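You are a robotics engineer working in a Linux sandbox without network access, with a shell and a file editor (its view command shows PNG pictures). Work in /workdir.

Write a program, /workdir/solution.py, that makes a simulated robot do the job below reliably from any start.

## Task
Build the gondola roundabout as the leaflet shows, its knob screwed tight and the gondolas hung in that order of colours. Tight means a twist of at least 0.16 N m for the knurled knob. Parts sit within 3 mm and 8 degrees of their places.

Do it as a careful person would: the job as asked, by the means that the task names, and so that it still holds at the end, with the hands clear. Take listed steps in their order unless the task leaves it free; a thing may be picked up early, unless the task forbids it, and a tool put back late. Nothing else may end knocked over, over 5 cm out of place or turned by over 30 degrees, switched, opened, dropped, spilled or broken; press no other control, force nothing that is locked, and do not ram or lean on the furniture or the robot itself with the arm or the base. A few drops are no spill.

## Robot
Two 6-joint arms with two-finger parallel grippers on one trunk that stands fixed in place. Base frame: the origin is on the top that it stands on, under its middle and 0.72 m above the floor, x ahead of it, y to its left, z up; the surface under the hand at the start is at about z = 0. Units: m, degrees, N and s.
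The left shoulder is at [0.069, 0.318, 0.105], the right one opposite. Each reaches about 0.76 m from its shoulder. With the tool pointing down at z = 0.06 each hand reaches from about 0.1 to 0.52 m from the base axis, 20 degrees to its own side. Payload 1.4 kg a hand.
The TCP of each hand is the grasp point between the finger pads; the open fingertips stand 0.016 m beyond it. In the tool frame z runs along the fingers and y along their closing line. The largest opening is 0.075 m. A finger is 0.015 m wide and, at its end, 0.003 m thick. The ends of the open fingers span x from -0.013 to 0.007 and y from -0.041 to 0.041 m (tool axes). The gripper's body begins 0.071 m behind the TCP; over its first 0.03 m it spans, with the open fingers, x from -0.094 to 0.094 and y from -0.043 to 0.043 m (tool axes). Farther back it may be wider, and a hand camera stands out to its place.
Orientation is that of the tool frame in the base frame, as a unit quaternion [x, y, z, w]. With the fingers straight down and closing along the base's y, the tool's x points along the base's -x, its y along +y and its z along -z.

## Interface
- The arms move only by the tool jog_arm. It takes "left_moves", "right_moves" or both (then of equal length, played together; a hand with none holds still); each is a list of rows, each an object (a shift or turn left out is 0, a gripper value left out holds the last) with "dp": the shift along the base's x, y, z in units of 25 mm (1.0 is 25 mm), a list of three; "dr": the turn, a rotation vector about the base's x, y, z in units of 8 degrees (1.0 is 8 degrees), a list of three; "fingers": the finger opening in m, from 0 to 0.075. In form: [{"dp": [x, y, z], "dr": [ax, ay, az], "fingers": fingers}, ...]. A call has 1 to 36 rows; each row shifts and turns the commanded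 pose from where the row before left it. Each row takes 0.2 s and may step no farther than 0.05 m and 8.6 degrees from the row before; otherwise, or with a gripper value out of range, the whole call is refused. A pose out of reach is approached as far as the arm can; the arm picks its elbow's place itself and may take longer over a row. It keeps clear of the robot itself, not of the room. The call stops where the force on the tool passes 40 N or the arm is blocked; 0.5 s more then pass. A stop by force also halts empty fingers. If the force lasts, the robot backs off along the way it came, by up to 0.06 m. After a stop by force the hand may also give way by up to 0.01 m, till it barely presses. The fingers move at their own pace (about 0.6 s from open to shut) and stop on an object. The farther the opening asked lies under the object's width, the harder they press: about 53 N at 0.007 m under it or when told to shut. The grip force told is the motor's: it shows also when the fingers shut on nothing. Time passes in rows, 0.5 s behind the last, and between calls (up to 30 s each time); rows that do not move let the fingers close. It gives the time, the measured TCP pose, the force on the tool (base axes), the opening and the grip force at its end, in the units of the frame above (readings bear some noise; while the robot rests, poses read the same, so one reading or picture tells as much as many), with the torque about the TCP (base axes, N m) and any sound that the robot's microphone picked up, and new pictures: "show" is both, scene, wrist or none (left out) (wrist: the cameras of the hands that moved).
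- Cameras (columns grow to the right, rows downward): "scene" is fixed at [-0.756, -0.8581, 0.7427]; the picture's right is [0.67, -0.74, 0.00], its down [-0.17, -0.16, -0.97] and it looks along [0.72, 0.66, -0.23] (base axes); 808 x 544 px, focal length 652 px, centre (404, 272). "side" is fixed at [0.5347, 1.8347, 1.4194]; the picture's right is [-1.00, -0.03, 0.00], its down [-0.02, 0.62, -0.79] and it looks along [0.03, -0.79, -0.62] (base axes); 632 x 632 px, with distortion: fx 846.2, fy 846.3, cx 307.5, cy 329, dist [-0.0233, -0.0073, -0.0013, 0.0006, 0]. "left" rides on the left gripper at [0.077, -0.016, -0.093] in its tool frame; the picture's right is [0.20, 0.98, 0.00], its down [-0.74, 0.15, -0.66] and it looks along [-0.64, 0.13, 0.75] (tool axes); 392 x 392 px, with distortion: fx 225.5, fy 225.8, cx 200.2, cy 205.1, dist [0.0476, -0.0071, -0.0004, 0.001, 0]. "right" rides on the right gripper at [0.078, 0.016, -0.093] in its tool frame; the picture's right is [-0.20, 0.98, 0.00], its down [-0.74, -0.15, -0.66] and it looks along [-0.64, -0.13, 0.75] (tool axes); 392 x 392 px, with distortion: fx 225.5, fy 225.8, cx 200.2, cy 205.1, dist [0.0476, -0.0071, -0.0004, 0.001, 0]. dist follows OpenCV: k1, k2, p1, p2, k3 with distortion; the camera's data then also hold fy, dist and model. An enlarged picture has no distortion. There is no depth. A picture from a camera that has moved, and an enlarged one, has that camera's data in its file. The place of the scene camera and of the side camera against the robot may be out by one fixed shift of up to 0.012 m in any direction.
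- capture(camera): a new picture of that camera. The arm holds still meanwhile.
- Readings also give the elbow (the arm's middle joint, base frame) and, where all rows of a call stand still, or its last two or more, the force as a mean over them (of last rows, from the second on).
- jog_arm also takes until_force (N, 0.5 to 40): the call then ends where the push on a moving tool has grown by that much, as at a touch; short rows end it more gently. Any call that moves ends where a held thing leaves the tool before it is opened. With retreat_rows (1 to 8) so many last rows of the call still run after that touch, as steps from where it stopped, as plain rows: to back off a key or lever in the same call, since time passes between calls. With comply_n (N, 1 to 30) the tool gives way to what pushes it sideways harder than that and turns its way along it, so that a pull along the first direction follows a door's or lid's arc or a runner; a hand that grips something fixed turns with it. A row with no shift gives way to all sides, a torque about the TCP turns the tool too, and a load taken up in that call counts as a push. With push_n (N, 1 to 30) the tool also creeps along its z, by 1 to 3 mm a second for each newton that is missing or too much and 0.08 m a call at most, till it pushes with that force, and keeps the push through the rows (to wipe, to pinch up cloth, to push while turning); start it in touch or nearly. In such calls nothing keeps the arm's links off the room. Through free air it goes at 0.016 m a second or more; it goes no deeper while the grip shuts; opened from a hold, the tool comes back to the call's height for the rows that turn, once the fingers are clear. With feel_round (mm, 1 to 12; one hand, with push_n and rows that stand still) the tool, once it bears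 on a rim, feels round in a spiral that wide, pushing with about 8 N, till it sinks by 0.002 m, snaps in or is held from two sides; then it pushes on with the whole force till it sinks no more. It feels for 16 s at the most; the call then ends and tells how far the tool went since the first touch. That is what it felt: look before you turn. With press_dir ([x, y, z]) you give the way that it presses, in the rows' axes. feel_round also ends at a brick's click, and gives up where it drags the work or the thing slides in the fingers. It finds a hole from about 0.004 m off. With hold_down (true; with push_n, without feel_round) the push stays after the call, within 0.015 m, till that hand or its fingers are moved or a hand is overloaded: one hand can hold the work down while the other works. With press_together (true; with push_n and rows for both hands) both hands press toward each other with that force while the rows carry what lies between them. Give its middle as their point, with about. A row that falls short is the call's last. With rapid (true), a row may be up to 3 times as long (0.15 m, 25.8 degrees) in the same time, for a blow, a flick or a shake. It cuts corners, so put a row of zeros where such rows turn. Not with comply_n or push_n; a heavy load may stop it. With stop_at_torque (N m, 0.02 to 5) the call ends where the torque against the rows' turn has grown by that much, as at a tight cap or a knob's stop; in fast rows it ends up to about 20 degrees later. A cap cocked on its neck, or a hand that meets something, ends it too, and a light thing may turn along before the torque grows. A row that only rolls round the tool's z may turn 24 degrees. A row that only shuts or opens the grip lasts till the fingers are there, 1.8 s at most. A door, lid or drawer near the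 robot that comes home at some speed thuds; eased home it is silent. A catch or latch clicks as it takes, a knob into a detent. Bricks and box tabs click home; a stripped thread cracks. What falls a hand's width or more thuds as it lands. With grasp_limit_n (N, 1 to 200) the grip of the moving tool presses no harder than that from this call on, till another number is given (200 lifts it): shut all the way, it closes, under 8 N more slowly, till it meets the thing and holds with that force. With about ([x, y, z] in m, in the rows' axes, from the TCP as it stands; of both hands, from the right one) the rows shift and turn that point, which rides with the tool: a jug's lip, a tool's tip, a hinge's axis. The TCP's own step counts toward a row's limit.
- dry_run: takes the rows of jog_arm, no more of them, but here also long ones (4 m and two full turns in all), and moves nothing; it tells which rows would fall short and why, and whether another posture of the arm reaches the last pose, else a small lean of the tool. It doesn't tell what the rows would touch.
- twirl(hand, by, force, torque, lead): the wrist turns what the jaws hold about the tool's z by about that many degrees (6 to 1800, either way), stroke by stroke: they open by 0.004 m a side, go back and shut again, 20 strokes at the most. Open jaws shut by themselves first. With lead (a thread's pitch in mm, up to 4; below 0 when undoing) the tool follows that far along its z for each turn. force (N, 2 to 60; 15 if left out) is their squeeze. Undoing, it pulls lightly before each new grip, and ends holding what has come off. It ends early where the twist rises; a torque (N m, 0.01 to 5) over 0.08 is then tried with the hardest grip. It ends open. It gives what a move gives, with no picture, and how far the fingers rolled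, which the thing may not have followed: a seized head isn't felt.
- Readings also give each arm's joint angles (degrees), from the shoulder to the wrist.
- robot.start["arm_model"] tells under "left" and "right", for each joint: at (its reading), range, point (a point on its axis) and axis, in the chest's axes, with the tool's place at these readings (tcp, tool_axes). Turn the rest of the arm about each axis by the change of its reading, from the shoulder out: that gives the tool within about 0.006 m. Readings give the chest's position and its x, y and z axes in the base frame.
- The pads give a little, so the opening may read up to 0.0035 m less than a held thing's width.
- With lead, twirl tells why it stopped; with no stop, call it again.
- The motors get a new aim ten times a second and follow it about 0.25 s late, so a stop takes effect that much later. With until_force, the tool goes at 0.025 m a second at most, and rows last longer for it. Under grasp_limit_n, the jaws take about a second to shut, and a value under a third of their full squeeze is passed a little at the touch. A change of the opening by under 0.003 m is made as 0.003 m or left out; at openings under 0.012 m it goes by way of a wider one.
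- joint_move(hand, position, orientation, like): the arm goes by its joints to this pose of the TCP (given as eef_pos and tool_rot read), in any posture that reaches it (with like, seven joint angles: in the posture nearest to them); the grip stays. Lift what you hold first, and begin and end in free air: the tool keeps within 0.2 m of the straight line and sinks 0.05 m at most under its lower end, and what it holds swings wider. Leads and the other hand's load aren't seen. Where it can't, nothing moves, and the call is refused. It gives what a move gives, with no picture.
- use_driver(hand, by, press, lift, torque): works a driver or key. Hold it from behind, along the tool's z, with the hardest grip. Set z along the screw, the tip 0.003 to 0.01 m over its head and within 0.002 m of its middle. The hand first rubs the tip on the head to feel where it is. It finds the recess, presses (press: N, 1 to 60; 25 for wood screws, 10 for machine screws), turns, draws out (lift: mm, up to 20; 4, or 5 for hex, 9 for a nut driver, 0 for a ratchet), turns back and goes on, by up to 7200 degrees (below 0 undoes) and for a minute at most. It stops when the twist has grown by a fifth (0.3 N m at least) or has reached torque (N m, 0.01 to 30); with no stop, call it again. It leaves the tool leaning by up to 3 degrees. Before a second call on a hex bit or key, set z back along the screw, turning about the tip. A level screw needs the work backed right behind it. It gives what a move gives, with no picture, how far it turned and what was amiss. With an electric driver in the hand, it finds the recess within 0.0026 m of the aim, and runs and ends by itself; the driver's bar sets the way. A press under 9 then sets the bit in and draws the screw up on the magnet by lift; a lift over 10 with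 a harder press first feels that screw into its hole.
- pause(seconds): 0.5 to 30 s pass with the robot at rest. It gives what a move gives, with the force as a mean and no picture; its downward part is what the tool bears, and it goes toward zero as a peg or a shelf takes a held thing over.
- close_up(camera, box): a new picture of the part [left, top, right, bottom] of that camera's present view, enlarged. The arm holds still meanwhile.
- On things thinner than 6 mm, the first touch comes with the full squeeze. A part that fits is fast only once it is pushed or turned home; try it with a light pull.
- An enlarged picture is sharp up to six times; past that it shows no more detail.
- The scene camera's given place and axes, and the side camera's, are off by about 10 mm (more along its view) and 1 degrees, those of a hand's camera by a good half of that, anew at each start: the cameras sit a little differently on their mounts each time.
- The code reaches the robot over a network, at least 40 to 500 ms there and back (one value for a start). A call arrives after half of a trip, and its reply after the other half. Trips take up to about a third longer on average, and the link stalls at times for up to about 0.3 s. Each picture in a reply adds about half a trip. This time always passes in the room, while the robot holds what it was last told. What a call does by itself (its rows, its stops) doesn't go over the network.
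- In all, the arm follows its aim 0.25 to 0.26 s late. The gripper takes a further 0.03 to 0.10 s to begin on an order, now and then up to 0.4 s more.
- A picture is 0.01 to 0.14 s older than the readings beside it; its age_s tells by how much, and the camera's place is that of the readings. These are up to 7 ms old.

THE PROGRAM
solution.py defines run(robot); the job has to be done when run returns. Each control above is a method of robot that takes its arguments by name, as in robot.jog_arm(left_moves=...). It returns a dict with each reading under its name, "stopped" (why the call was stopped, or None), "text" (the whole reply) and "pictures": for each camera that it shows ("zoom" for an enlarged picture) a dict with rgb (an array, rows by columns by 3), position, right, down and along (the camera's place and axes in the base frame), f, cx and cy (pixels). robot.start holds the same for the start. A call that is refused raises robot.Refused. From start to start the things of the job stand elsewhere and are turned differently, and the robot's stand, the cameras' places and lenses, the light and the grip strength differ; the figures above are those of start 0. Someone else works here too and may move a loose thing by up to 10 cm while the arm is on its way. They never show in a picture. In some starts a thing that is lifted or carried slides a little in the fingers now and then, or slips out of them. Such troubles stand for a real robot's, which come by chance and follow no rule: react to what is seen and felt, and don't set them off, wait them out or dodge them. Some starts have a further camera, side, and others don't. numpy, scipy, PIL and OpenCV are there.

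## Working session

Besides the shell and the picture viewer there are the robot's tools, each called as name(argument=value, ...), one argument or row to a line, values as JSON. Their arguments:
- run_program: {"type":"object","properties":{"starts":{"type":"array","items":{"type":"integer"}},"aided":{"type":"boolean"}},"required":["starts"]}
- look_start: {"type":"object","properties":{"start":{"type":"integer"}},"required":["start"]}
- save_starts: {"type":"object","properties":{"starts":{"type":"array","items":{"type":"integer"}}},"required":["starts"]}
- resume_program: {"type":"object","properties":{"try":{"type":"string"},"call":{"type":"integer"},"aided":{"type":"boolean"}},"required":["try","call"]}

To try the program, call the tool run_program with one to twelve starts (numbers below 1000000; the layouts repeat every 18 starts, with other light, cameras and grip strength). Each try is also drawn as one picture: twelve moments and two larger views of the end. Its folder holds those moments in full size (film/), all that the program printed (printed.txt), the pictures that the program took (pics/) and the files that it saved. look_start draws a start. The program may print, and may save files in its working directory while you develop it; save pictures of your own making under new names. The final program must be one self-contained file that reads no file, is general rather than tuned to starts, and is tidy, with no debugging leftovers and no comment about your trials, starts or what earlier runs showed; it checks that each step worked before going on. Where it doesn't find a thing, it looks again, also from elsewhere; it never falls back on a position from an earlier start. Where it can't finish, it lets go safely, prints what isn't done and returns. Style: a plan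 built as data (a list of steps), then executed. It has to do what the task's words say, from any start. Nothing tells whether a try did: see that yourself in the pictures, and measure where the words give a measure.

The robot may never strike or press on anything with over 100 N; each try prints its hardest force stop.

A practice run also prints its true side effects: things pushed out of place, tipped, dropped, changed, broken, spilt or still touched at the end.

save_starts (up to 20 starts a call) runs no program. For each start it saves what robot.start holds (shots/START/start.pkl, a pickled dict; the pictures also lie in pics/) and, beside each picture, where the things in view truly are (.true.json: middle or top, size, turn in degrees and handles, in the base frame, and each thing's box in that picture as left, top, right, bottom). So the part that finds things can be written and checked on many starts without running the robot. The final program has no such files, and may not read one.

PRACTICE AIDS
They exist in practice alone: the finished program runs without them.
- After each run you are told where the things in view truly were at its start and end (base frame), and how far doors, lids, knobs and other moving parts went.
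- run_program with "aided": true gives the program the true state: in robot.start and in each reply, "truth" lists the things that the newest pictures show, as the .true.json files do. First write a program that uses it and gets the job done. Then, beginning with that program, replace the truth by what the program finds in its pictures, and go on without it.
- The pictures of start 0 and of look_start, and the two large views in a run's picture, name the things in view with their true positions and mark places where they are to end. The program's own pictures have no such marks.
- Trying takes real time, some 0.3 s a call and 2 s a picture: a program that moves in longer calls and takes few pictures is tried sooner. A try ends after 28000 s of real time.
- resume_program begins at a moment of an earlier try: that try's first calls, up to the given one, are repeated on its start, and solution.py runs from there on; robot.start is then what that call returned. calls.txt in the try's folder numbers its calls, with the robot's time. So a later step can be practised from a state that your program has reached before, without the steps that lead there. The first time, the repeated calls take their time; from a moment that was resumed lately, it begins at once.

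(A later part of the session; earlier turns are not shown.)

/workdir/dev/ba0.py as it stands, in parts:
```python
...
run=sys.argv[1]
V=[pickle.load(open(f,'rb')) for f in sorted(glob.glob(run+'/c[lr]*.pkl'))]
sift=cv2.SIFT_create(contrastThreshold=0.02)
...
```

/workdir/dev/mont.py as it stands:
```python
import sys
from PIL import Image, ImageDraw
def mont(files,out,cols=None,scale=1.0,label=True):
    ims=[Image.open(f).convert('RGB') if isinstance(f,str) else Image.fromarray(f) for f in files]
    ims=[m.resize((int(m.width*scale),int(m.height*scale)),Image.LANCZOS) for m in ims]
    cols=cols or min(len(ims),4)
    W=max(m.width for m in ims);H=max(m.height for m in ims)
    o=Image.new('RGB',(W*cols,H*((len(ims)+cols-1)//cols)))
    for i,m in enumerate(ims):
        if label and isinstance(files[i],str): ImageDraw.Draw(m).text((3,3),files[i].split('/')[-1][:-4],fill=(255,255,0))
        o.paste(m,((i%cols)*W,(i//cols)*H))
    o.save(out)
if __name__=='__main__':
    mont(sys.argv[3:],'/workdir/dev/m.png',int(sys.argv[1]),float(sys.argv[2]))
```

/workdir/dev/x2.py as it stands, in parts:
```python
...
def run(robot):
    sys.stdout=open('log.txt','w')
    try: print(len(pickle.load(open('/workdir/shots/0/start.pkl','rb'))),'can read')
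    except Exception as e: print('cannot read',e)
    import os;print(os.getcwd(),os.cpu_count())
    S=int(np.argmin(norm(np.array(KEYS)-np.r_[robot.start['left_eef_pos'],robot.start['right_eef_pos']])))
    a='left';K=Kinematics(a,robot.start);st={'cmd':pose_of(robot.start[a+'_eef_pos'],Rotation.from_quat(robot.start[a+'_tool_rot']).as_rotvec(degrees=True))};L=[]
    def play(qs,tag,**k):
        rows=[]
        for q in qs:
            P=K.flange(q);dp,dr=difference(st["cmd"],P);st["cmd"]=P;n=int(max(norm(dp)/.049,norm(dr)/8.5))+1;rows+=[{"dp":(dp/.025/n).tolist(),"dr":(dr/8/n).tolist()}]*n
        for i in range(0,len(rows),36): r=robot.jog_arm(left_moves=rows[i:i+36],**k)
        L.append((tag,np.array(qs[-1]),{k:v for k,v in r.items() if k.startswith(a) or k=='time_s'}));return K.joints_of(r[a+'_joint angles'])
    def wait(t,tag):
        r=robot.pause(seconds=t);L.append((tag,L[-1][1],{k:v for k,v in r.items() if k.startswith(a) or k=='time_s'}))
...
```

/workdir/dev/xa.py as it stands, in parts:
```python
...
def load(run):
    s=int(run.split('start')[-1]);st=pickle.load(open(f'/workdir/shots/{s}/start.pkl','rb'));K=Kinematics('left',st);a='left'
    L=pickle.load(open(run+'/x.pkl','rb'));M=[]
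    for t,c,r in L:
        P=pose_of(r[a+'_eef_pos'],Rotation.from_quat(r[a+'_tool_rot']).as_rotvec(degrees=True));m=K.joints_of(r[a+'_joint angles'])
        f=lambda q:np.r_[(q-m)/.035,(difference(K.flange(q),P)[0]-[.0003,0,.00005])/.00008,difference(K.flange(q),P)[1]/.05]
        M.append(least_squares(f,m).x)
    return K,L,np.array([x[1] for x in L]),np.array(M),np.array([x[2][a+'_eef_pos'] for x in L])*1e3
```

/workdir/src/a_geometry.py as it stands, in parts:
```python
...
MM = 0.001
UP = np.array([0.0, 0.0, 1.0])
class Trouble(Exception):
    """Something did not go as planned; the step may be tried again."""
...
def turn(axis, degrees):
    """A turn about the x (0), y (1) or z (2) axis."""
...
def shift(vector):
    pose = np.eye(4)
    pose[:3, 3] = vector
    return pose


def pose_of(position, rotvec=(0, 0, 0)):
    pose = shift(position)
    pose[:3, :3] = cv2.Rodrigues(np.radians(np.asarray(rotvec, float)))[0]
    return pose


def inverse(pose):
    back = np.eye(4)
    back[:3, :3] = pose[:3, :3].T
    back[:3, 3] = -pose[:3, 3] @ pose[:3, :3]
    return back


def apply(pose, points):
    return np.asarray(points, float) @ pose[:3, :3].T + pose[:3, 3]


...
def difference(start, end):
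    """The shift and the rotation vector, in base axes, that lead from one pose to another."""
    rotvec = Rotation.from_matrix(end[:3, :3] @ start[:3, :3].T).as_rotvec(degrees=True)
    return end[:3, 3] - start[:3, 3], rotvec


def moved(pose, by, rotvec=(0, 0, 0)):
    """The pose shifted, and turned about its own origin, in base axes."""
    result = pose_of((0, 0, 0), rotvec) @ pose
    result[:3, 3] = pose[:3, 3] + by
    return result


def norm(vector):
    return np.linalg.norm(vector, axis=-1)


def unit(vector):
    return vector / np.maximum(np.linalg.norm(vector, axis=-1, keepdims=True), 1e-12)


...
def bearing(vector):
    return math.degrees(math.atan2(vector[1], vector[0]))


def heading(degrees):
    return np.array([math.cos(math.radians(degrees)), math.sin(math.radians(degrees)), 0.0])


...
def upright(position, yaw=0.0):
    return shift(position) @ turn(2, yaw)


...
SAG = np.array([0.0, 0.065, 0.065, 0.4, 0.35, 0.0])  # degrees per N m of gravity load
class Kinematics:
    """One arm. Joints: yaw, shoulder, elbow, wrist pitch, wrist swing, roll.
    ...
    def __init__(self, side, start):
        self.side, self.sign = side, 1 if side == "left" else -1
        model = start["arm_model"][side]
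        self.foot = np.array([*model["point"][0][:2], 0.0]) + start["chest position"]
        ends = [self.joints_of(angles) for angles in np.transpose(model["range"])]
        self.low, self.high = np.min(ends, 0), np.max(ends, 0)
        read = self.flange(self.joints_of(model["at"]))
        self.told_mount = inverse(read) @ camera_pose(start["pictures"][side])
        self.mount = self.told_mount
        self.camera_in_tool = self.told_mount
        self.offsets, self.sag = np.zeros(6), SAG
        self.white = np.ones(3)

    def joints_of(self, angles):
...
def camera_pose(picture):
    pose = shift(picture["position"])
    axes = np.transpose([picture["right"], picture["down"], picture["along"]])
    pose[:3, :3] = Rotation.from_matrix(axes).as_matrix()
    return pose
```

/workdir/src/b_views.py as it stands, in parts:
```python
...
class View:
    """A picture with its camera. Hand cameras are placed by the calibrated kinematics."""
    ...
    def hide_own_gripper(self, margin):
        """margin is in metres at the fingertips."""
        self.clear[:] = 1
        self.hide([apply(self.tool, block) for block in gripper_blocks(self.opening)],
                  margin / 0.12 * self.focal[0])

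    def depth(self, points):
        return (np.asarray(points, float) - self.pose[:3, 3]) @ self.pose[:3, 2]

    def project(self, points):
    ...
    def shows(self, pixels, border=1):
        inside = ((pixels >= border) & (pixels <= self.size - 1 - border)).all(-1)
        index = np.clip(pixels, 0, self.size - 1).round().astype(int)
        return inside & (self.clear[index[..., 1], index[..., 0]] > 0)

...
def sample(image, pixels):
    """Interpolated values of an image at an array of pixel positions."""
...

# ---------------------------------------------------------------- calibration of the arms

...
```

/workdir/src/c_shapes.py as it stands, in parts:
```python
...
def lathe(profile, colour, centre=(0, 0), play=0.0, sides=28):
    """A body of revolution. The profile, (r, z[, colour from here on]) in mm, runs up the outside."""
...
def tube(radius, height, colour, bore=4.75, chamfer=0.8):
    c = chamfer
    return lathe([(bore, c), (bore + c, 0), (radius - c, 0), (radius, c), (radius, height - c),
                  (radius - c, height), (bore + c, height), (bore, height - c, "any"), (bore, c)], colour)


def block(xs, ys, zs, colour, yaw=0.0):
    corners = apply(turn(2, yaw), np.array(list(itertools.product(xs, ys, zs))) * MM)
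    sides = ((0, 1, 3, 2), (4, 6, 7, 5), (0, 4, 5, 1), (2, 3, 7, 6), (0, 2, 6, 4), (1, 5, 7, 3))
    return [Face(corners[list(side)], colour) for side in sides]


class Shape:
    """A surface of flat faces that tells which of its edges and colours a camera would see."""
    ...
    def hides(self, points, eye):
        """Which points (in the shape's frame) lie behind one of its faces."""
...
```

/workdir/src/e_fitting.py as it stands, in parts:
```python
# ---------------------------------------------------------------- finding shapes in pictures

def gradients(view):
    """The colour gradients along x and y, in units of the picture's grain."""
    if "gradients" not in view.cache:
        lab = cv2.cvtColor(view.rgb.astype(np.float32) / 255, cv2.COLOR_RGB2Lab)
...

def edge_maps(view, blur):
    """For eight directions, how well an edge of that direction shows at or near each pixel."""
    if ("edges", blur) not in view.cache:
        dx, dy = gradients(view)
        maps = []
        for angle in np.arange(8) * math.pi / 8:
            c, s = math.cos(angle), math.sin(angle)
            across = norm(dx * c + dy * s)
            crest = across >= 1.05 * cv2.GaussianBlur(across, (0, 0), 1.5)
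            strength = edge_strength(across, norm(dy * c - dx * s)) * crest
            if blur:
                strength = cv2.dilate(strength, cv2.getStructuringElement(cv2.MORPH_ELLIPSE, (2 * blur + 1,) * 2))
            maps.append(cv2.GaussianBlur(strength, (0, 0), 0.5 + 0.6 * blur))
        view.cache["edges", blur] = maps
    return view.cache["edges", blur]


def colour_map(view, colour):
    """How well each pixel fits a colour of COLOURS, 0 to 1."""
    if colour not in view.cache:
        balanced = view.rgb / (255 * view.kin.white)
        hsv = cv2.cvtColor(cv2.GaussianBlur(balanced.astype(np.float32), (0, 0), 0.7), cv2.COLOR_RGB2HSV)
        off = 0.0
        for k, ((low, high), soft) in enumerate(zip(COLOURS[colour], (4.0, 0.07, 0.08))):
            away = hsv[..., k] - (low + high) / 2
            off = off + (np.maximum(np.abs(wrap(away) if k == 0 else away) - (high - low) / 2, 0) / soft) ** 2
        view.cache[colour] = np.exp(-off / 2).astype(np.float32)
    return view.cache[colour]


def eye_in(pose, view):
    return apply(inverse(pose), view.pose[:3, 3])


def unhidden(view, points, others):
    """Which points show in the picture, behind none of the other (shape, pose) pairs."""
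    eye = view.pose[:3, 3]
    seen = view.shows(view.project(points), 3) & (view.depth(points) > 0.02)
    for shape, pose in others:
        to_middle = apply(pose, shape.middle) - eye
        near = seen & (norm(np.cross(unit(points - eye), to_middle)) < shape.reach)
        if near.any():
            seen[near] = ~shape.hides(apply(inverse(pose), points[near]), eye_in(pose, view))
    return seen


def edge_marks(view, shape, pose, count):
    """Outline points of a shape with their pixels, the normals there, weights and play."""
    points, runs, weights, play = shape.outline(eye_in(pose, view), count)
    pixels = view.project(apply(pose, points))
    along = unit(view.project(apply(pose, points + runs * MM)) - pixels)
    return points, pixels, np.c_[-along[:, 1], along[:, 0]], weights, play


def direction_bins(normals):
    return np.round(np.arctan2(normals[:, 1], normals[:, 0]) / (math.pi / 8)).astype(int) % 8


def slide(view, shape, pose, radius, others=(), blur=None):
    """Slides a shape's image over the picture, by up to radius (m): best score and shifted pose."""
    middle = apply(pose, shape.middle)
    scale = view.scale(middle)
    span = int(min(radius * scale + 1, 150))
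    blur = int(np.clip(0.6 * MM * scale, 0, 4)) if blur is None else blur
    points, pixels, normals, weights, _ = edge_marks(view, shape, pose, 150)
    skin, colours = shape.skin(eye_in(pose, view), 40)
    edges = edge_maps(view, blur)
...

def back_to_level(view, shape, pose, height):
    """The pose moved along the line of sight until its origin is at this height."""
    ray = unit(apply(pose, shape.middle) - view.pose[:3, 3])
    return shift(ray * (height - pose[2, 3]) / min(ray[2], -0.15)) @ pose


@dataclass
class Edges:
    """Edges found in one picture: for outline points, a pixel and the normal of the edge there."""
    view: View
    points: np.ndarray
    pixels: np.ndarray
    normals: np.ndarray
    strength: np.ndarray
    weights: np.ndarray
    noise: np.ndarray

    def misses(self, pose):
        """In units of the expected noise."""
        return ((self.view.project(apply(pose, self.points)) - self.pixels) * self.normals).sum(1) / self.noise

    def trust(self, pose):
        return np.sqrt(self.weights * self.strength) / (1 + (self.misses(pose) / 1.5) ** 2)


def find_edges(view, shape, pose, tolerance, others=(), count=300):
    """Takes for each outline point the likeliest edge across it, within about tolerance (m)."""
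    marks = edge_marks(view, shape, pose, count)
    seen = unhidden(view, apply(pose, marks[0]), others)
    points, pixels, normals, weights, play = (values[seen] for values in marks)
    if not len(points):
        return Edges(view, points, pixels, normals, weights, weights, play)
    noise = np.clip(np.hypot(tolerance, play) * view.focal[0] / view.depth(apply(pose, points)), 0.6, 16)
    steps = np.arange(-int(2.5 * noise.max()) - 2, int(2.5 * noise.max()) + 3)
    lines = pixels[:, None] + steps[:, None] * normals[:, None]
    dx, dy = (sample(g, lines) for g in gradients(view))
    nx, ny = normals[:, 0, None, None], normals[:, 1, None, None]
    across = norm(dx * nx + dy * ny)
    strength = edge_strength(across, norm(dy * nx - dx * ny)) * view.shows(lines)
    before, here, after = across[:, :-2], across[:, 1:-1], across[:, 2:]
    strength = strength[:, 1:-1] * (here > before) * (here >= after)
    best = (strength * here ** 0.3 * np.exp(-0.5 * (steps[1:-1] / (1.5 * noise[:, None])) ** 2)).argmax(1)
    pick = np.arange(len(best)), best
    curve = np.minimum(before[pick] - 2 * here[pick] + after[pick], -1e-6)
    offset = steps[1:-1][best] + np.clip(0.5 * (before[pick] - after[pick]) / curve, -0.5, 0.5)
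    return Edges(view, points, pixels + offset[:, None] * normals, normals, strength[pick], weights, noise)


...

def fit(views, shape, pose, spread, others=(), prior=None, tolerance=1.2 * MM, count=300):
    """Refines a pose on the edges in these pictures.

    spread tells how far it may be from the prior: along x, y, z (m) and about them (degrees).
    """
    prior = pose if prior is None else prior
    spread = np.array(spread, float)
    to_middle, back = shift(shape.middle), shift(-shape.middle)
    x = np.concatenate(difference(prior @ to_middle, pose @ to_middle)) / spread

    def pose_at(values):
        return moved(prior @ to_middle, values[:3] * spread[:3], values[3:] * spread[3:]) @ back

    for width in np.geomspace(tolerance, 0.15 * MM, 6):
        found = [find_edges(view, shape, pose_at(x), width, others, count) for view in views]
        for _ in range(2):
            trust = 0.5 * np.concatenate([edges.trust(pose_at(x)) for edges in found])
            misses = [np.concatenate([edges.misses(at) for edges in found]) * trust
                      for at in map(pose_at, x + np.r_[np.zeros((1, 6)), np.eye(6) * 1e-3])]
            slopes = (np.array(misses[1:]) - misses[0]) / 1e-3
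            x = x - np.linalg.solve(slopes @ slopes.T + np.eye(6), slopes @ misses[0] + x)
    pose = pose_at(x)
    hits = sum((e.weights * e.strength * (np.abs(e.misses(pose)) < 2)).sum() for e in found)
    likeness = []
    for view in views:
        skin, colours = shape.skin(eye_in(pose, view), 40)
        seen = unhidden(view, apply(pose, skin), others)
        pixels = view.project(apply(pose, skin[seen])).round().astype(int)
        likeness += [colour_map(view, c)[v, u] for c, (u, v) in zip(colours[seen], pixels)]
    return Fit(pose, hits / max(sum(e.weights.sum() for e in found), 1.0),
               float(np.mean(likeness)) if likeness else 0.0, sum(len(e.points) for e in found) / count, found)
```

View /workdir/dev/m.png

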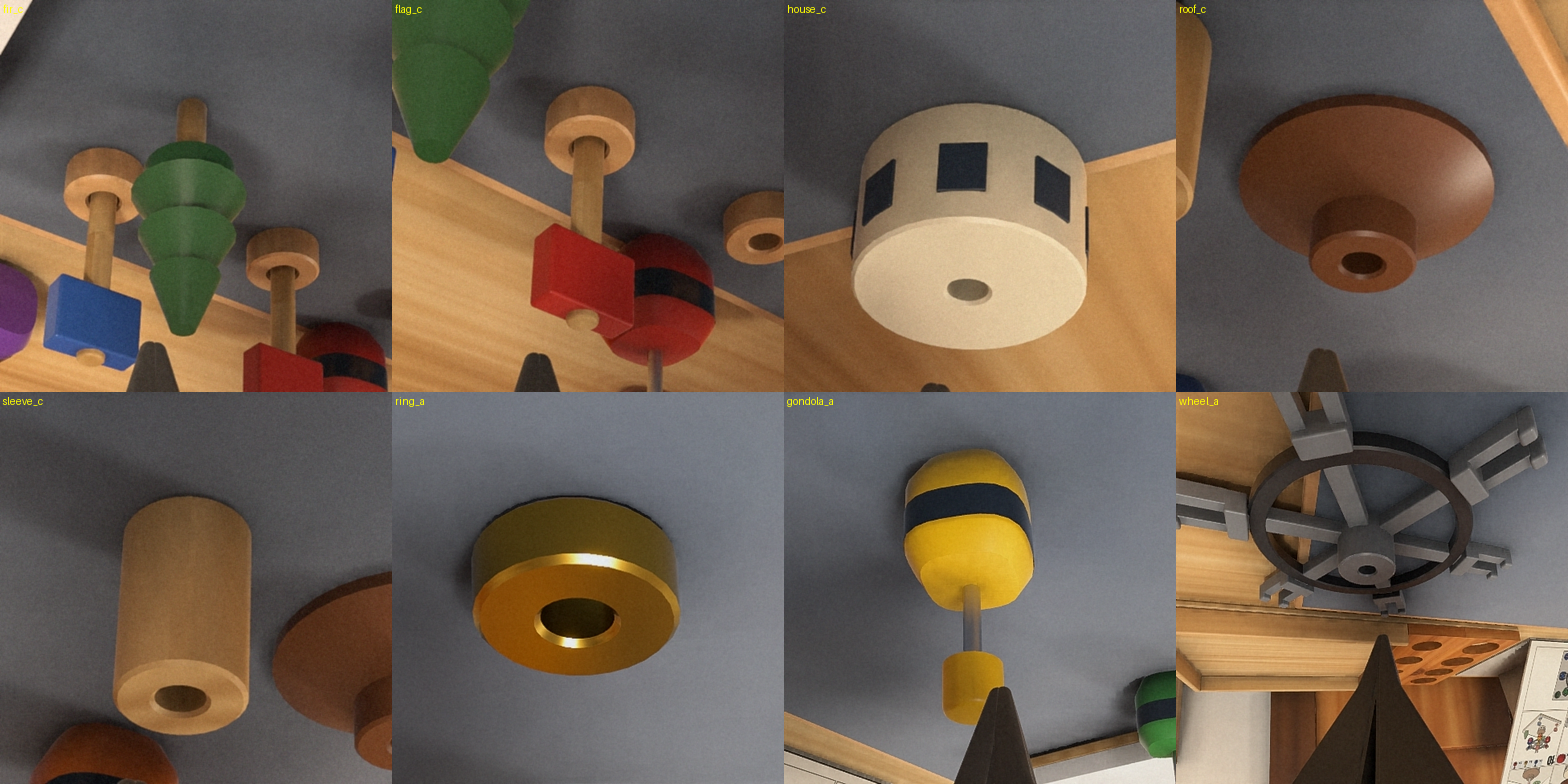

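```bash
cd /workdir && python3 - <<'E'
s=open('src/b_views.py').read()
open('dev/sift_cal.py','w').write(s[s.index('# ---------------------------------------------------------------- calibration of the arms'):])
open('src/b_views.py','w').write(s[:s.index('# ---------------------------------------------------------------- calibration of the arms')])
s=open('src/a_geometry.py').read().replace("        self.white = np.ones(3)\n","")
open('src/a_geometry.py','w').write(s)
E
cat > src/d_parts.py <<'E'
# ---------------------------------------------------------------- the parts (lengths in mm)

COLOURS = {  # hue, saturation, value
    "red": ((-14, 10), (0.55, 1), (0.25, 1)),
    "orange": ((13, 32), (0.74, 1), (0.4, 1)),
    "yellow": ((36, 58), (0.65, 1), (0.35, 1)),
    "green": ((75, 150), (0.35, 1), (0.1, 1)),
    "blue": ((205, 240), (0.52, 1), (0.18, 1)),
    "purple": ((265, 320), (0.4, 1), (0.15, 1)),
    "brown": ((6, 26), (0.45, 0.82), (0.2, 0.62)),
    "wood": ((22, 42), (0.3, 0.72), (0.4, 1)),
    "brass": ((30, 60), (0.55, 1), (0.25, 1)),
    "cream": ((22, 60), (0.1, 0.42), (0.5, 1)),
    "white": ((0, 360), (0, 0.2), (0.6, 1)),
    "grey": ((0, 360), (0, 0.25), (0.12, 0.75)),
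    "dark": ((0, 360), (0, 1), (0, 0.3)),
    "felt": ((200, 260), (0.1, 0.45), (0.2, 0.75)),
    "steel": ((0, 360), (0, 0.65), (0, 1)),
    "any": ((0, 360), (0, 1), (0, 1)),
}


@dataclass
class Solid:
    """A cylinder or a box that has to be kept clear of."""
    pose: np.ndarray
    half: np.ndarray
    round: bool

    def distances(self, points):
        local = np.abs((points - self.pose[:3, 3]) @ self.pose[:3, :3])
        if self.round:
            local[:, 0], local[:, 1] = np.hypot(local[:, 0], local[:, 1]), -1.0
        over = local - self.half
        return norm(np.maximum(over, 0)) + np.minimum(over.max(1), 0)


def drum(radius, bottom, top, centre=(0, 0)):
    return Solid(shift(np.array([*centre, (bottom + top) / 2]) * MM),
                 np.array([radius, radius, (top - bottom) / 2]) * MM, True)


def box(xs, ys, zs, yaw=0.0):
    ends = np.array([xs, ys, zs]) * MM
    return Solid(turn(2, yaw) @ shift(ends.mean(1)), np.ptp(ends, axis=1) / 2, False)


@dataclass
class Kind:
    """A kind of thing. Its frame stands in the middle of its foot, z up."""
    shape: Shape
    colour: str
    solids: list
    radius: float
    height: float
    period: float = 0.0     # it looks the same after this turn; 0 if it is round
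    lying: tuple = None     # when it lies: the angle of its axis, the height of its foot's middle
    grips: tuple = ()       # the heights at which the fingertips may hold it, and its widths there


PLATE_TOP, MAST_TOP, SOCKET_DEPTH, SOCKET_OFFSET = 16, 178, 13, 82
SOCKETS = {"near right": (-1, -1, "blue"), "near left": (-1, 1, "red"),
           "far right": (1, -1, "green"), "far left": (1, 1, "green")}


def base_kind():
    top = PLATE_TOP + 0.2
    faces = block((-100, 100), (-100, 100), (0, PLATE_TOP), "white")
    faces += lathe([(4, PLATE_TOP), (4, MAST_TOP - 1), (3, MAST_TOP), (0, MAST_TOP)], "steel", sides=16)
    for x, y, colour in SOCKETS.values():
        faces += lathe([(12, top), (5, top)], colour, (x * SOCKET_OFFSET, y * SOCKET_OFFSET), sides=20)
    return Kind(Shape(faces), "white", [box((-100, 100), (-100, 100), (0, PLATE_TOP)), drum(4, 0, MAST_TOP)],
                100, PLATE_TOP, period=360)


def wheel_kind():
    faces = tube(15, 24, "grey") + lathe([(50, 0), (57, 0), (57, 7.4), (50, 7.4), (50, 0)], "dark", sides=36)
    solids = [drum(15, 0, 24), drum(57, 0, 7.5)]
    for yaw in range(0, 360, 60):
        fork = [((57.5, 66), (-10, 10), (0, 11))]
        for side in ((4, 10), (-10, -4)):
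            fork += [((66, 86.5), side, (0, 7.5)), ((86.5, 91), side, (0, 10.7))]
        faces += block((14, 50), (-5, 5), (0, 7), "grey", yaw)
        faces += [face for ends in fork for face in block(*ends, "grey", yaw)]
        solids += [box(*ends, yaw) for ends in fork]
    return Kind(Shape(faces), "dark", solids, 91, 24, period=60, grips=((11, 30),))


def tube_kind(radius, height, colour, grip):
    return Kind(Shape(tube(radius, height, colour)), colour, [drum(radius, 0, height)], radius, height,
                lying=(90, radius), grips=((grip, 2 * radius),))


def roof_kind():
    profile = [(4.7, 0), (29, 0), (29, 3), (12, 12), (12, 21.2), (11.2, 22), (5.5, 22), (4.7, 21.2, "any"), (4.7, 0)]
    return Kind(Shape(lathe(profile, "brown")), "brown", [drum(29, 0, 6), drum(22, 0, 10), drum(12, 0, 22)],
                29, 22, grips=((14, 24),))


def knob_kind():
    profile = [(0, 0, "any"), (4, 0, "red"), (14.8, 0), (14.8, 14), (13.5, 14), (11.8, 20), (0, 20)]
    return Kind(Shape(lathe(profile, "red", play=0.25)), "red", [drum(15, 0, 20)], 15, 20,
                lying=(90, 14.5), grips=((4, 29.5),))


def flag_kind(colour):
    faces = lathe([(0, 0), (3.2, 0), (4, 0.8), (4, 63.3), (3.3, 64), (0, 64)], "wood", sides=16)
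    faces += block((-4.5, 4.5), (-13, 13), (43, 62.4), colour)
    return Kind(Shape(faces), colour, [drum(4, 0, 64), box((-4.5, 4.5), (-13, 13), (43, 62.4))], 13, 64,
                period=180, lying=(90, 4.3), grips=((48, 9),))


def fir_kind():
    profile = [(0, 0), (3.2, 0), (4, 0.8), (4, 22, "green"), (10.3, 22), (10.3, 25), (15, 29.2), (9.2, 39.5),
               (12.5, 41.4), (6.2, 52.5), (8.9, 53.4), (3, 69), (0, 69)]
    return Kind(Shape(lathe(profile, "wood", play=0.2, sides=20)), "green",
                [drum(4, 0, 22), drum(15, 22, 39), drum(12.5, 39, 53), drum(9, 53, 69)], 15, 69,
                lying=(102, 21), grips=((24, 30),))


def gondola_kind(colour):
    body = [(0, 0), (12, 0), (16.3, 4.5), (17, 17, "dark"), (17, 26.5, colour), (16, 30), (13.5, 35), (0, 39.5)]
    head = [(0, 60), (7, 60), (7.8, 60.8), (7.8, 73.2), (7, 74), (0, 74)]
    faces = (lathe(body, colour, play=1.2, sides=20) + lathe([(2.4, 38), (2.4, 60)], "steel", sides=12)
             + lathe(head, colour, sides=20))
    return Kind(Shape(faces), colour, [drum(17.5, 0, 38), drum(2.4, 38, 60), drum(7.8, 60, 74)], 17, 74,
                lying=(90, 17), grips=((64, 15.6),))


KINDS = {
    "base": base_kind(),
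    "wheel": wheel_kind(),
    "house": tube_kind(26, 30, "cream", 14),
    "roof": roof_kind(),
    "long sleeve": tube_kind(12, 36, "wood", 18),
    "short sleeve": tube_kind(10, 24, "red", 8),
    "ring": tube_kind(13, 9, "brass", 2),
    "knob": knob_kind(),
    "fir": fir_kind(),
    **{f"{colour} flag": flag_kind(colour) for colour in ("blue", "red")},
    **{f"{colour} gondola": gondola_kind(colour)
       for colour in ("blue", "yellow", "red", "purple", "orange", "green")},
}


E
python3 - <<'E'
s=open('/workdir/src/e_fitting.py').read()
s=s.replace('''        balanced = view.rgb / (255 * view.kin.white)
        hsv = cv2.cvtColor(cv2.GaussianBlur(balanced.astype(np.float32), (0, 0), 0.7), cv2.COLOR_RGB2HSV)
''','''        hsv = cv2.cvtColor(cv2.GaussianBlur(view.rgb.astype(np.float32) / 255, (0, 0), 0.7), cv2.COLOR_RGB2HSV)
''')
a=s.index('def slide(');b=s.index('def back_to_level')
s=s[:a]+'''def slide(view, shape, pose, shifts, others=(), blur=0):
    """How well the shape matches the picture when it is moved by each of these shifts."""
    middle = apply(pose, shape.middle)
    offsets = view.project(middle + shifts) - view.project(middle)
    span = int(min(np.abs(offsets).max() + 2, 160))
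    points, pixels, normals, weights, _ = edge_marks(view, shape, pose, 110)
    skin, colours = shape.skin(eye_in(pose, view), 30)
    edges = edge_maps(view, blur)
    groups = ((points, pixels, [edges[k] for k in direction_bins(normals)], weights),
              (skin, view.project(apply(pose, skin)), [colour_map(view, c) for c in colours], np.ones(len(skin))))
    scores = []
    for points, pixels, images, weights in groups:
        total = np.zeros((2 * span + 1,) * 2, np.float32)
        for k in np.flatnonzero(~hidden(view, apply(pose, points), others)):
            low = pixels[k].round().astype(int) - span
            (u0, v0), (u1, v1) = np.maximum(low, 0), np.minimum(low + len(total), view.size)
            if u0 < u1 and v0 < v1:
                total[v0 - low[1]:v1 - low[1], u0 - low[0]:u1 - low[0]] += (
                    np.float32(weights[k]) * images[k][v0:v1, u0:u1])
        scores.append(NEUTRAL + total / (100 * max(weights.sum(), 1e-6)))
    return sample(scores[0] * (0.25 + 0.75 * scores[1]), offsets + span)


'''+s[s.index('@dataclass\nclass Edges'):]
s=s.replace('''def edge_maps(view, blur):
    """For eight directions, how well an edge of that direction shows at or near each pixel."""''','''def as_evidence(view, likeness):
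    """A map from 0 to 1 as hundredths over NEUTRAL; hidden pixels tell nothing."""
    return ((likeness - NEUTRAL) * 100 * view.clear).astype(np.int8)


def edge_maps(view, blur):
    """For eight directions, the evidence of an edge of that direction at or near each pixel."""''')
s=s.replace("maps.append(cv2.GaussianBlur(strength, (0, 0), 0.5 + 0.6 * blur))","maps.append(as_evidence(view, cv2.GaussianBlur(strength, (0, 0), 0.5 + 0.6 * blur)))")
s=s.replace('"""How well each pixel fits a colour of COLOURS, 0 to 1."""','"""The evidence that each pixel has a colour of COLOURS."""')
s=s.replace("view.cache[colour] = np.exp(-off / 2).astype(np.float32)","view.cache[colour] = as_evidence(view, np.exp(-off / 2))")
s=s.replace("finding shapes in pictures\n","finding shapes in pictures\n\nNEUTRAL = 0.25\n\n")
a=s.index('def unhidden(');b=s.index('def edge_marks')
s=s[:a]+'''def hidden(view, points, others):
    """Which points lie behind the camera or behind one of the other (shape, pose) pairs."""
    eye = view.pose[:3, 3]
    behind = view.depth(points) < 0.02
    for shape, pose in others:
        near = ~behind & (norm(np.cross(unit(points - eye), apply(pose, shape.middle) - eye)) < shape.reach)
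        if near.any():
            behind[near] = shape.hides(apply(inverse(pose), points[near]), eye_in(pose, view))
    return behind


def unhidden(view, points, others):
    seen = view.shows(view.project(points), 3)
    seen[seen] = ~hidden(view, points[seen], others)
    return seen


'''+s[b:]
a=s.index('    def misses(self, pose)');b=s.index('def find_edges')
s=s[:a]+'''    trust: np.ndarray = None

    def misses(self, pose):
        """In units of the expected noise."""
        return ((self.view.project(apply(pose, self.points)) - self.pixels) * self.normals).sum(1) / self.noise

    def weigh(self, pose):
        """Trusts each edge by how well it agrees with this pose."""
        self.trust = 0.5 * np.sqrt(self.weights * self.strength) / (1 + (self.misses(pose) / 1.5) ** 2)
        return self

    def equations(self, pose, centre):
        """Weighted misses, and their slopes with a shift of the shape and a turn about centre."""
        misses = self.misses(pose)
        slopes = np.transpose([self.misses(shift(step) @ pose) - misses for step in np.eye(3) * 1e-5]) / 1e-5
        levers = apply(pose, self.points) - centre
        return np.c_[slopes, np.radians(np.cross(levers, slopes))] * self.trust[:, None], misses * self.trust


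'''+s[b:]
s=s.replace("    noise: np.ndarray\n\n    trust","    noise: np.ndarray\n    trust")
a=s.index('    spread = np.array(spread, float)');b=s.index('    hits = sum(')
s=s[:a]+'''    stiffness, middle = 1 / np.array(spread, float) ** 2, shift(shape.middle)
    for width in np.geomspace(tolerance, 0.15 * MM, rounds):
        found = [find_edges(view, shape, pose, width, others, count) for view in views]
        for _ in range(2):
            matrix = np.diag(stiffness)
            pull = stiffness * np.concatenate(difference(prior @ middle, pose @ middle))
            for edges in found:
                slopes, misses = edges.weigh(pose).equations(pose, apply(pose, shape.middle))
                matrix, pull = matrix + slopes.T @ slopes, pull + slopes.T @ misses
            step = -np.linalg.solve(matrix, pull)
            pose = moved(pose @ middle, step[:3], step[3:]) @ inverse(middle)
'''+s[b:]
s=s.replace("tolerance=1.2 * MM, count=300):","tolerance=1.2 * MM, count=300, rounds=5):")
s=s.replace("likeness += [colour_map(view, c)[v, u] for","likeness += [NEUTRAL + colour_map(view, c)[v, u] / 100 for")
open('/workdir/src/e_fitting.py','w').write(s)
E
cat > src/f_survey.py <<'E'
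# ---------------------------------------------------------------- calibration

@dataclass(eq=False)
class Thing:
    name: str
    kind: Kind
    pose: np.ndarray = None

    @property
    def middle(self):
        return apply(self.pose, self.kind.shape.middle)


ARM_SPREAD = np.array([1.5] * 6 + [8 * MM] * 3 + [3.0] * 3 + [0.3] * 2)
VIEW_SPREAD = np.array([0.7 * MM] * 3 + [0.15] * 3)
RESTING = np.array([0.02, 0.02, 0.2 * MM, 0.1, 0.1, 10.0])


def set_calibration(kin, values):
    kin.calibration = values
    kin.offsets, kin.sag = values[:6], SAG * (1 + np.repeat(values[12:], 3))
    kin.mount = moved(kin.told_mount, values[6:9], values[9:12])


def camera_slopes(view):
    """How the camera shifts and turns with each calibration value."""
    kin, values, columns = view.kin, view.kin.calibration, []
    for step in np.diag(ARM_SPREAD) * 1e-3:
        set_calibration(kin, values + step)
        columns.append(np.concatenate(difference(view.pose, kin.camera(view.q))) / step.sum())
    set_calibration(kin, values)
    return np.transpose(columns)


def calibrate(kins, sightings, rounds):
    """Adjusts the arms' calibration and the things' poses to the (thing, Edges) pairs together."""
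    things = list(dict.fromkeys(thing for thing, _ in sightings))
    views = list(dict.fromkeys(edges.view for _, edges in sightings))
    spreads = {**dict.fromkeys(kins, ARM_SPREAD), **dict.fromkeys(views, VIEW_SPREAD),
               **dict.fromkeys(things, RESTING)}
    spread = np.concatenate(list(spreads.values()))
    columns = dict(zip(spreads, np.split(np.arange(len(spread)), np.cumsum([len(s) for s in spreads.values()]))))
    priors = {thing: thing.pose for thing in things}
    for _ in range(rounds):
        now = np.zeros(len(spread))
        for kin in kins:
            now[columns[kin]] = kin.calibration
        for thing in things:
            now[columns[thing]] = np.concatenate(difference(priors[thing], thing.pose))
        matrix, pull = np.diag(spread ** -2.0), now / spread ** 2
        for view in views:
            view.place()
        by_arm = {view: camera_slopes(view) for view in views}
        for thing, edges in sightings:
            view = edges.view
            own, misses = edges.equations(thing.pose, thing.pose[:3, 3])
            camera = -edges.equations(thing.pose, view.pose[:3, 3])[0]
            slopes = np.c_[own, camera, camera @ by_arm[view]]
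            used = np.r_[columns[thing], columns[view], columns[view.kin]]
            matrix[np.ix_(used, used)] += slopes.T @ slopes
            pull[used] += slopes.T @ misses
        step = -np.linalg.solve(matrix, pull)
        for kin in kins:
            set_calibration(kin, kin.calibration + step[columns[kin]])
        for thing in things:
            thing.pose = moved(thing.pose, *step[columns[thing]].reshape(2, 3))
        for view in views:
            view.pose = moved(view.kin.camera(view.q), *step[columns[view]].reshape(2, 3))


# ---------------------------------------------------------------- finding things on the table

CELL = 4 * MM
TABLE_GRID = np.stack(np.meshgrid(np.arange(-0.2, 0.75, CELL), np.arange(-0.7, 0.95, CELL), 0.0,
                                  indexing="ij"), -1)[:, :, 0]


def colour_on_table(views, colour, heights):
    """For each cell of TABLE_GRID, the mean evidence of a colour at that height."""
    points = TABLE_GRID + UP * np.asarray(heights)[..., None]
    total, count = np.zeros(points.shape[:2]), np.full(points.shape[:2], 0.3)
    for view in views:
        rays = points - view.pose[:3, 3]
        near = (norm(rays) < 0.65) & (view.depth(points) > 0.6 * norm(rays))
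        if near.any():
            pixels = view.project(points[near])
            shown = view.shows(pixels)
            total[near] += shown * sample(colour_map(view, colour).astype(np.float32) / 100 + NEUTRAL, pixels)
            count[near] += shown
    return total / count


def blobs(heat, radius, count):
    """The places of the strongest spots of about this radius in a map over TABLE_GRID."""
    size = radius / CELL
    spots = cv2.GaussianBlur(heat, (0, 0), 0.6 * size) - 0.9 * cv2.GaussianBlur(heat, (0, 0), 1.5 * size)
    peaks = (spots == ndimage.maximum_filter(spots, int(1.5 * size) | 1)) & (spots > max(0.02, 0.2 * spots.max()))
    return TABLE_GRID[peaks][np.argsort(-spots[peaks])[:count]]


def level_shifts(radius, step):
    steps = np.arange(-radius, radius + step / 2, step)
    shifts = np.array(list(itertools.product(steps, steps, [0.0])))
    return shifts[norm(shifts) <= radius]


def best_views(views, centre, radius, count):
    """The pictures that show most of this ball, and show it largest."""
    rim = centre + np.r_[np.eye(3), -np.eye(3), np.zeros((1, 3))] * radius
    worth = [((view.shows(view.project(rim)) & (view.depth(rim) > 0.03)).mean() - 0.5) * view.focal[0]
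             / norm(centre - view.pose[:3, 3]) for view in views]
    return [views[k] for k in np.argsort(worth)[::-1][:count] if worth[k] > 0]


def locate_base(views, level):
    """Finds the base in pictures whose cameras are known only roughly: its pose and its edges."""
    shape, shifts = KINDS["base"].shape, level_shifts(0.06, 2.5 * MM)
    loose = (0.03, 0.03, 0.015, 3, 3, 5)

    def fit_alone(view, poses):
        scores = np.array([slide(view, shape, pose, shifts, blur=2) for pose in poses])
        which, where = np.unravel_index(scores.argmax(), scores.shape)
        return fit([view], shape, shift(shifts[where]) @ poses[which], loose, tolerance=5 * MM, rounds=7)

    def ring_colours(view, pose):
        rim = np.array([heading(a) * 8.5 for a in range(0, 360, 45)])
        return sum(sample(colour_map(view, colour).astype(np.float32), view.project(
            apply(pose, (rim + (x * SOCKET_OFFSET, y * SOCKET_OFFSET, PLATE_TOP)) * MM))).mean()
            for x, y, colour in SOCKETS.values())

    best = []
    for place in blobs(colour_on_table(views, "white", level + PLATE_TOP * MM), 0.1, 4) + UP * level:
        fits = [fit_alone(view, [upright(place, yaw) for yaw in range(-45, 45, 6)])
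                for view in best_views(views, place, 0.07, 3)]
        best = max(best, fits, key=lambda group: sum(f.score for f in group))
    if not best or max(f.score for f in best) < 0.5:
        raise Trouble("the base was not found")
    clearest = max(best, key=lambda f: f.score)
    pose = max((clearest.pose @ turn(2, yaw) for yaw in range(0, 360, 90)),
               key=lambda turned: ring_colours(clearest.found[0].view, turned))
    pose = upright([*np.median([f.pose[:2, 3] for f in best], 0), level], bearing(pose[:3, 0]))
    fits = [fit_alone(view, [pose @ turn(2, yaw) for yaw in range(-8, 9, 4)])
            for view in best_views(views, pose[:3, 3], 0.05, 16)]
    return pose, [f.found[0] for f in fits if f.score > 0.5 and f.shown > 0.4]


E
cat > dev/lib.py <<'E'
import glob,pickle,sys,os,json,time
os.environ.setdefault('OPENBLAS_NUM_THREADS','1')
sys.path.insert(0,'/workdir/dev')
for _f in sorted(glob.glob('/workdir/src/*.py')): exec(compile(open(_f).read(),_f,'exec'),globals())
np.set_printoptions(precision=3,suppress=True,linewidth=200)
from mont import mont
def load_survey(run):
    s=int(run.split('start')[-1]); st=pickle.load(open(f'/workdir/shots/{s}/start.pkl','rb'))
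    kins={h:Kinematics(h,st) for h in ('left','right')}
    D=[pickle.load(open(f,'rb')) for f in sorted(glob.glob(run+'/c[lr]*.pkl'))]
    for h,k in kins.items():
        Ms=[inverse(pose_of(d[h+'_eef_pos'],Rotation.from_quat(d[h+'_tool_rot']).as_rotvec(degrees=True)))@camera_pose(d['pic']) for d in D if d['cam']==h]
        k.told_mount=moved(k.told_mount,*np.median([difference(k.told_mount,m) for m in Ms],0));set_calibration(k,np.zeros(14))
    V=[View(d['pic'],kins[d['cam']],d[d['cam']+'_opening']) for d in D]
    for v in V: v.hide_own_gripper(.012)
    T={}
    for d in D:
        for t in d['truth'] or []: T[(t['name'],tuple(np.round(t['centre'],2)))]=t
    return kins,V,list(T.values())
def draw(v,items,S=2,n=500):
    im=cv2.resize(v.rgb,None,fx=S,fy=S,interpolation=cv2.INTER_CUBIC)
    for sh,pose in items:
        m=edge_marks(v,sh,pose,n)
        for p in m[1][v.shows(m[1])&(v.depth(apply(pose,m[0]))>.02)]:
            u,w=((p+.5)*S-.5).round().astype(int);im[w,u]=(0,255,255)
    return im
E
cat > dev/t5.py <<'E'
from lib import *
out=[]
for s in map(int,sys.argv[1:]):
    kins,V,T=load_survey(f'/workdir/runs/008_start{s}');t=time.time()
    pose,found=locate_base(V,.009);base=Thing('base',KINDS['base'],pose);t1=time.time()
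    calibrate(list(kins.values()),[(base,e) for e in found],4)
    for tol in (.002,.0007,.0002):
        S=[(base,find_edges(v,base.kind.shape,base.pose,tol,count=500).weigh(base.pose)) for v in V];S=[x for x in S if len(x[1].points)>50]
        calibrate(list(kins.values()),S,2)
    tb=[x for x in T if 'base' in x['name']][0]['centre']
    print(s,[e.view.kin.side[0] for e in found],len(S),(base.pose[:3,3]-[*tb[:2],.009])*1e3,bearing(base.pose[:3,0]),round(t1-t,1),round(time.time()-t1,1))
    for k in kins.values(): print('  ',(k.calibration*([1]*6+[1e3]*3+[1]*5)).round(2))
    print('  nuis',np.array([np.concatenate(difference(e.view.kin.camera(e.view.q),e.view.pose)) for _,e in S]).std(0)*[1e3,1e3,1e3,1,1,1])
mont([draw(e.view,[(base.kind.shape,base.pose)],1.5,900) for e in found[:6]],'/workdir/dev/m.png',3)
E
python3 dev/t5.py 1 2 3 0; python3 -c "
import pickle;d=pickle.load(open('/workdir/dev/ba2.pkl','rb'));print(str(d)[:900])"
```

```text
1 ['l', 'l', 'l', 'r', 'r', 'r'] 9 [-1.141  2.379  0.076] 0.35832549285184945 3.3 0.6
   [ 1.18 -0.65  1.24 -0.15 -0.54  0.01 -2.6   0.2   1.88 -0.17  0.52  0.08  0.01  0.06]
   [ 0.2   0.97 -0.79  0.19 -0.27 -0.25  2.46 -7.38 -2.55 -1.11  0.05  1.29  0.11  0.07]
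  nuis [0.405 0.421 0.352 0.145 0.041 0.044]
2 ['l', 'l', 'r', 'r', 'r', 'r', 'r'] 12 [ 1.288 10.47  -0.002] 1.1622122990426398 3.5 0.8
   [-1.93  0.49  0.76 -0.82  3.63 -0.47  4.3  -4.32 -2.78  1.45  0.01 -0.75  0.14 -0.16]
   [ 0.72  0.34 -0.4  -1.08 -0.34  0.56  3.29  3.59  2.91 -0.77 -0.7   1.31  0.19 -0.05]
  nuis [0.405 1.222 0.409 0.403 0.151 0.08 ]
3 ['l', 'r', 'r', 'r', 'l'] 9 [6.48  1.605 0.069] -2.2367200612721403 3.2 0.6
   [-0.5  -1.15 -0.88 -0.93  0.49 -0.79 -3.67 -5.69  5.78 -2.71  0.36 -1.32 -0.    0.02]
   [ -0.53  -1.61   4.14  -0.27   0.07   0.58 -17.22  -0.15  -5.75  -0.82   0.3    1.69   0.02  -0.01]
  nuis [0.257 0.413 0.353 0.154 0.117 0.065]
0 ['l', 'r', 'l', 'r'] 9 [ 0.547 -2.081  0.02 ] -0.18967129702764574 3.2 0.5
   [-1.47 -0.86 -1.2   1.5   1.16  0.54  1.85  3.01  5.91  0.57  0.18  1.19 -0.03  0.03]
   [-0.75 -0.19  0.41 -0.84  0.29 -0.96  0.53 -2.97  9.91  0.13 -1.45 -2.93 -0.02  0.03]
  nuis [0.406 0.453 0.187 0.176 0.137 0.033]
[('left', array([  4.6, -24.8,  95.1,  70.5,   0.4,  32.8]), array([[ 0.20129969,  0.15298645,  0.96750896],
       [ 0.95121438, -0.26630325, -0.15580049],
       [ 0.23381541,  0.95167102, -0.19912968]]), array([0.1817, 0.3641, 0.3008]), array([[ 0.23653491,  0.15332986,  0.95944838],
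       [ 0.93205278, -0.31474429, -0.17948159],
       [ 0.27446101,  0.93671019, -0.21735953]]), array([0.17272156, 0.36532741, 0.30585831])), ('left', array([-12.2, -34.9,  96.6,  77.8,   7.1,  71.5]), array([[ 0.70883867, -0.23409506,  0.66539255],
       [ 0.35590643, -0.6957424 , -0.62391757],
       [ 0.60899782,  0.67907438, -0.40985318]]), array([0.1849, 0.3946, 0.3556]), array([[ 0.71863505, -0.24884057,  0.64933969],
       [ 0.30494544, -0.72643529, -0.61587341],
       [ 0.62495755,  0.64060139, -0.44615906]]), array([0.18018196, 0.397889  , 0.36745304])), ('left', array([-13.1, -30.2,  98.1, 
```

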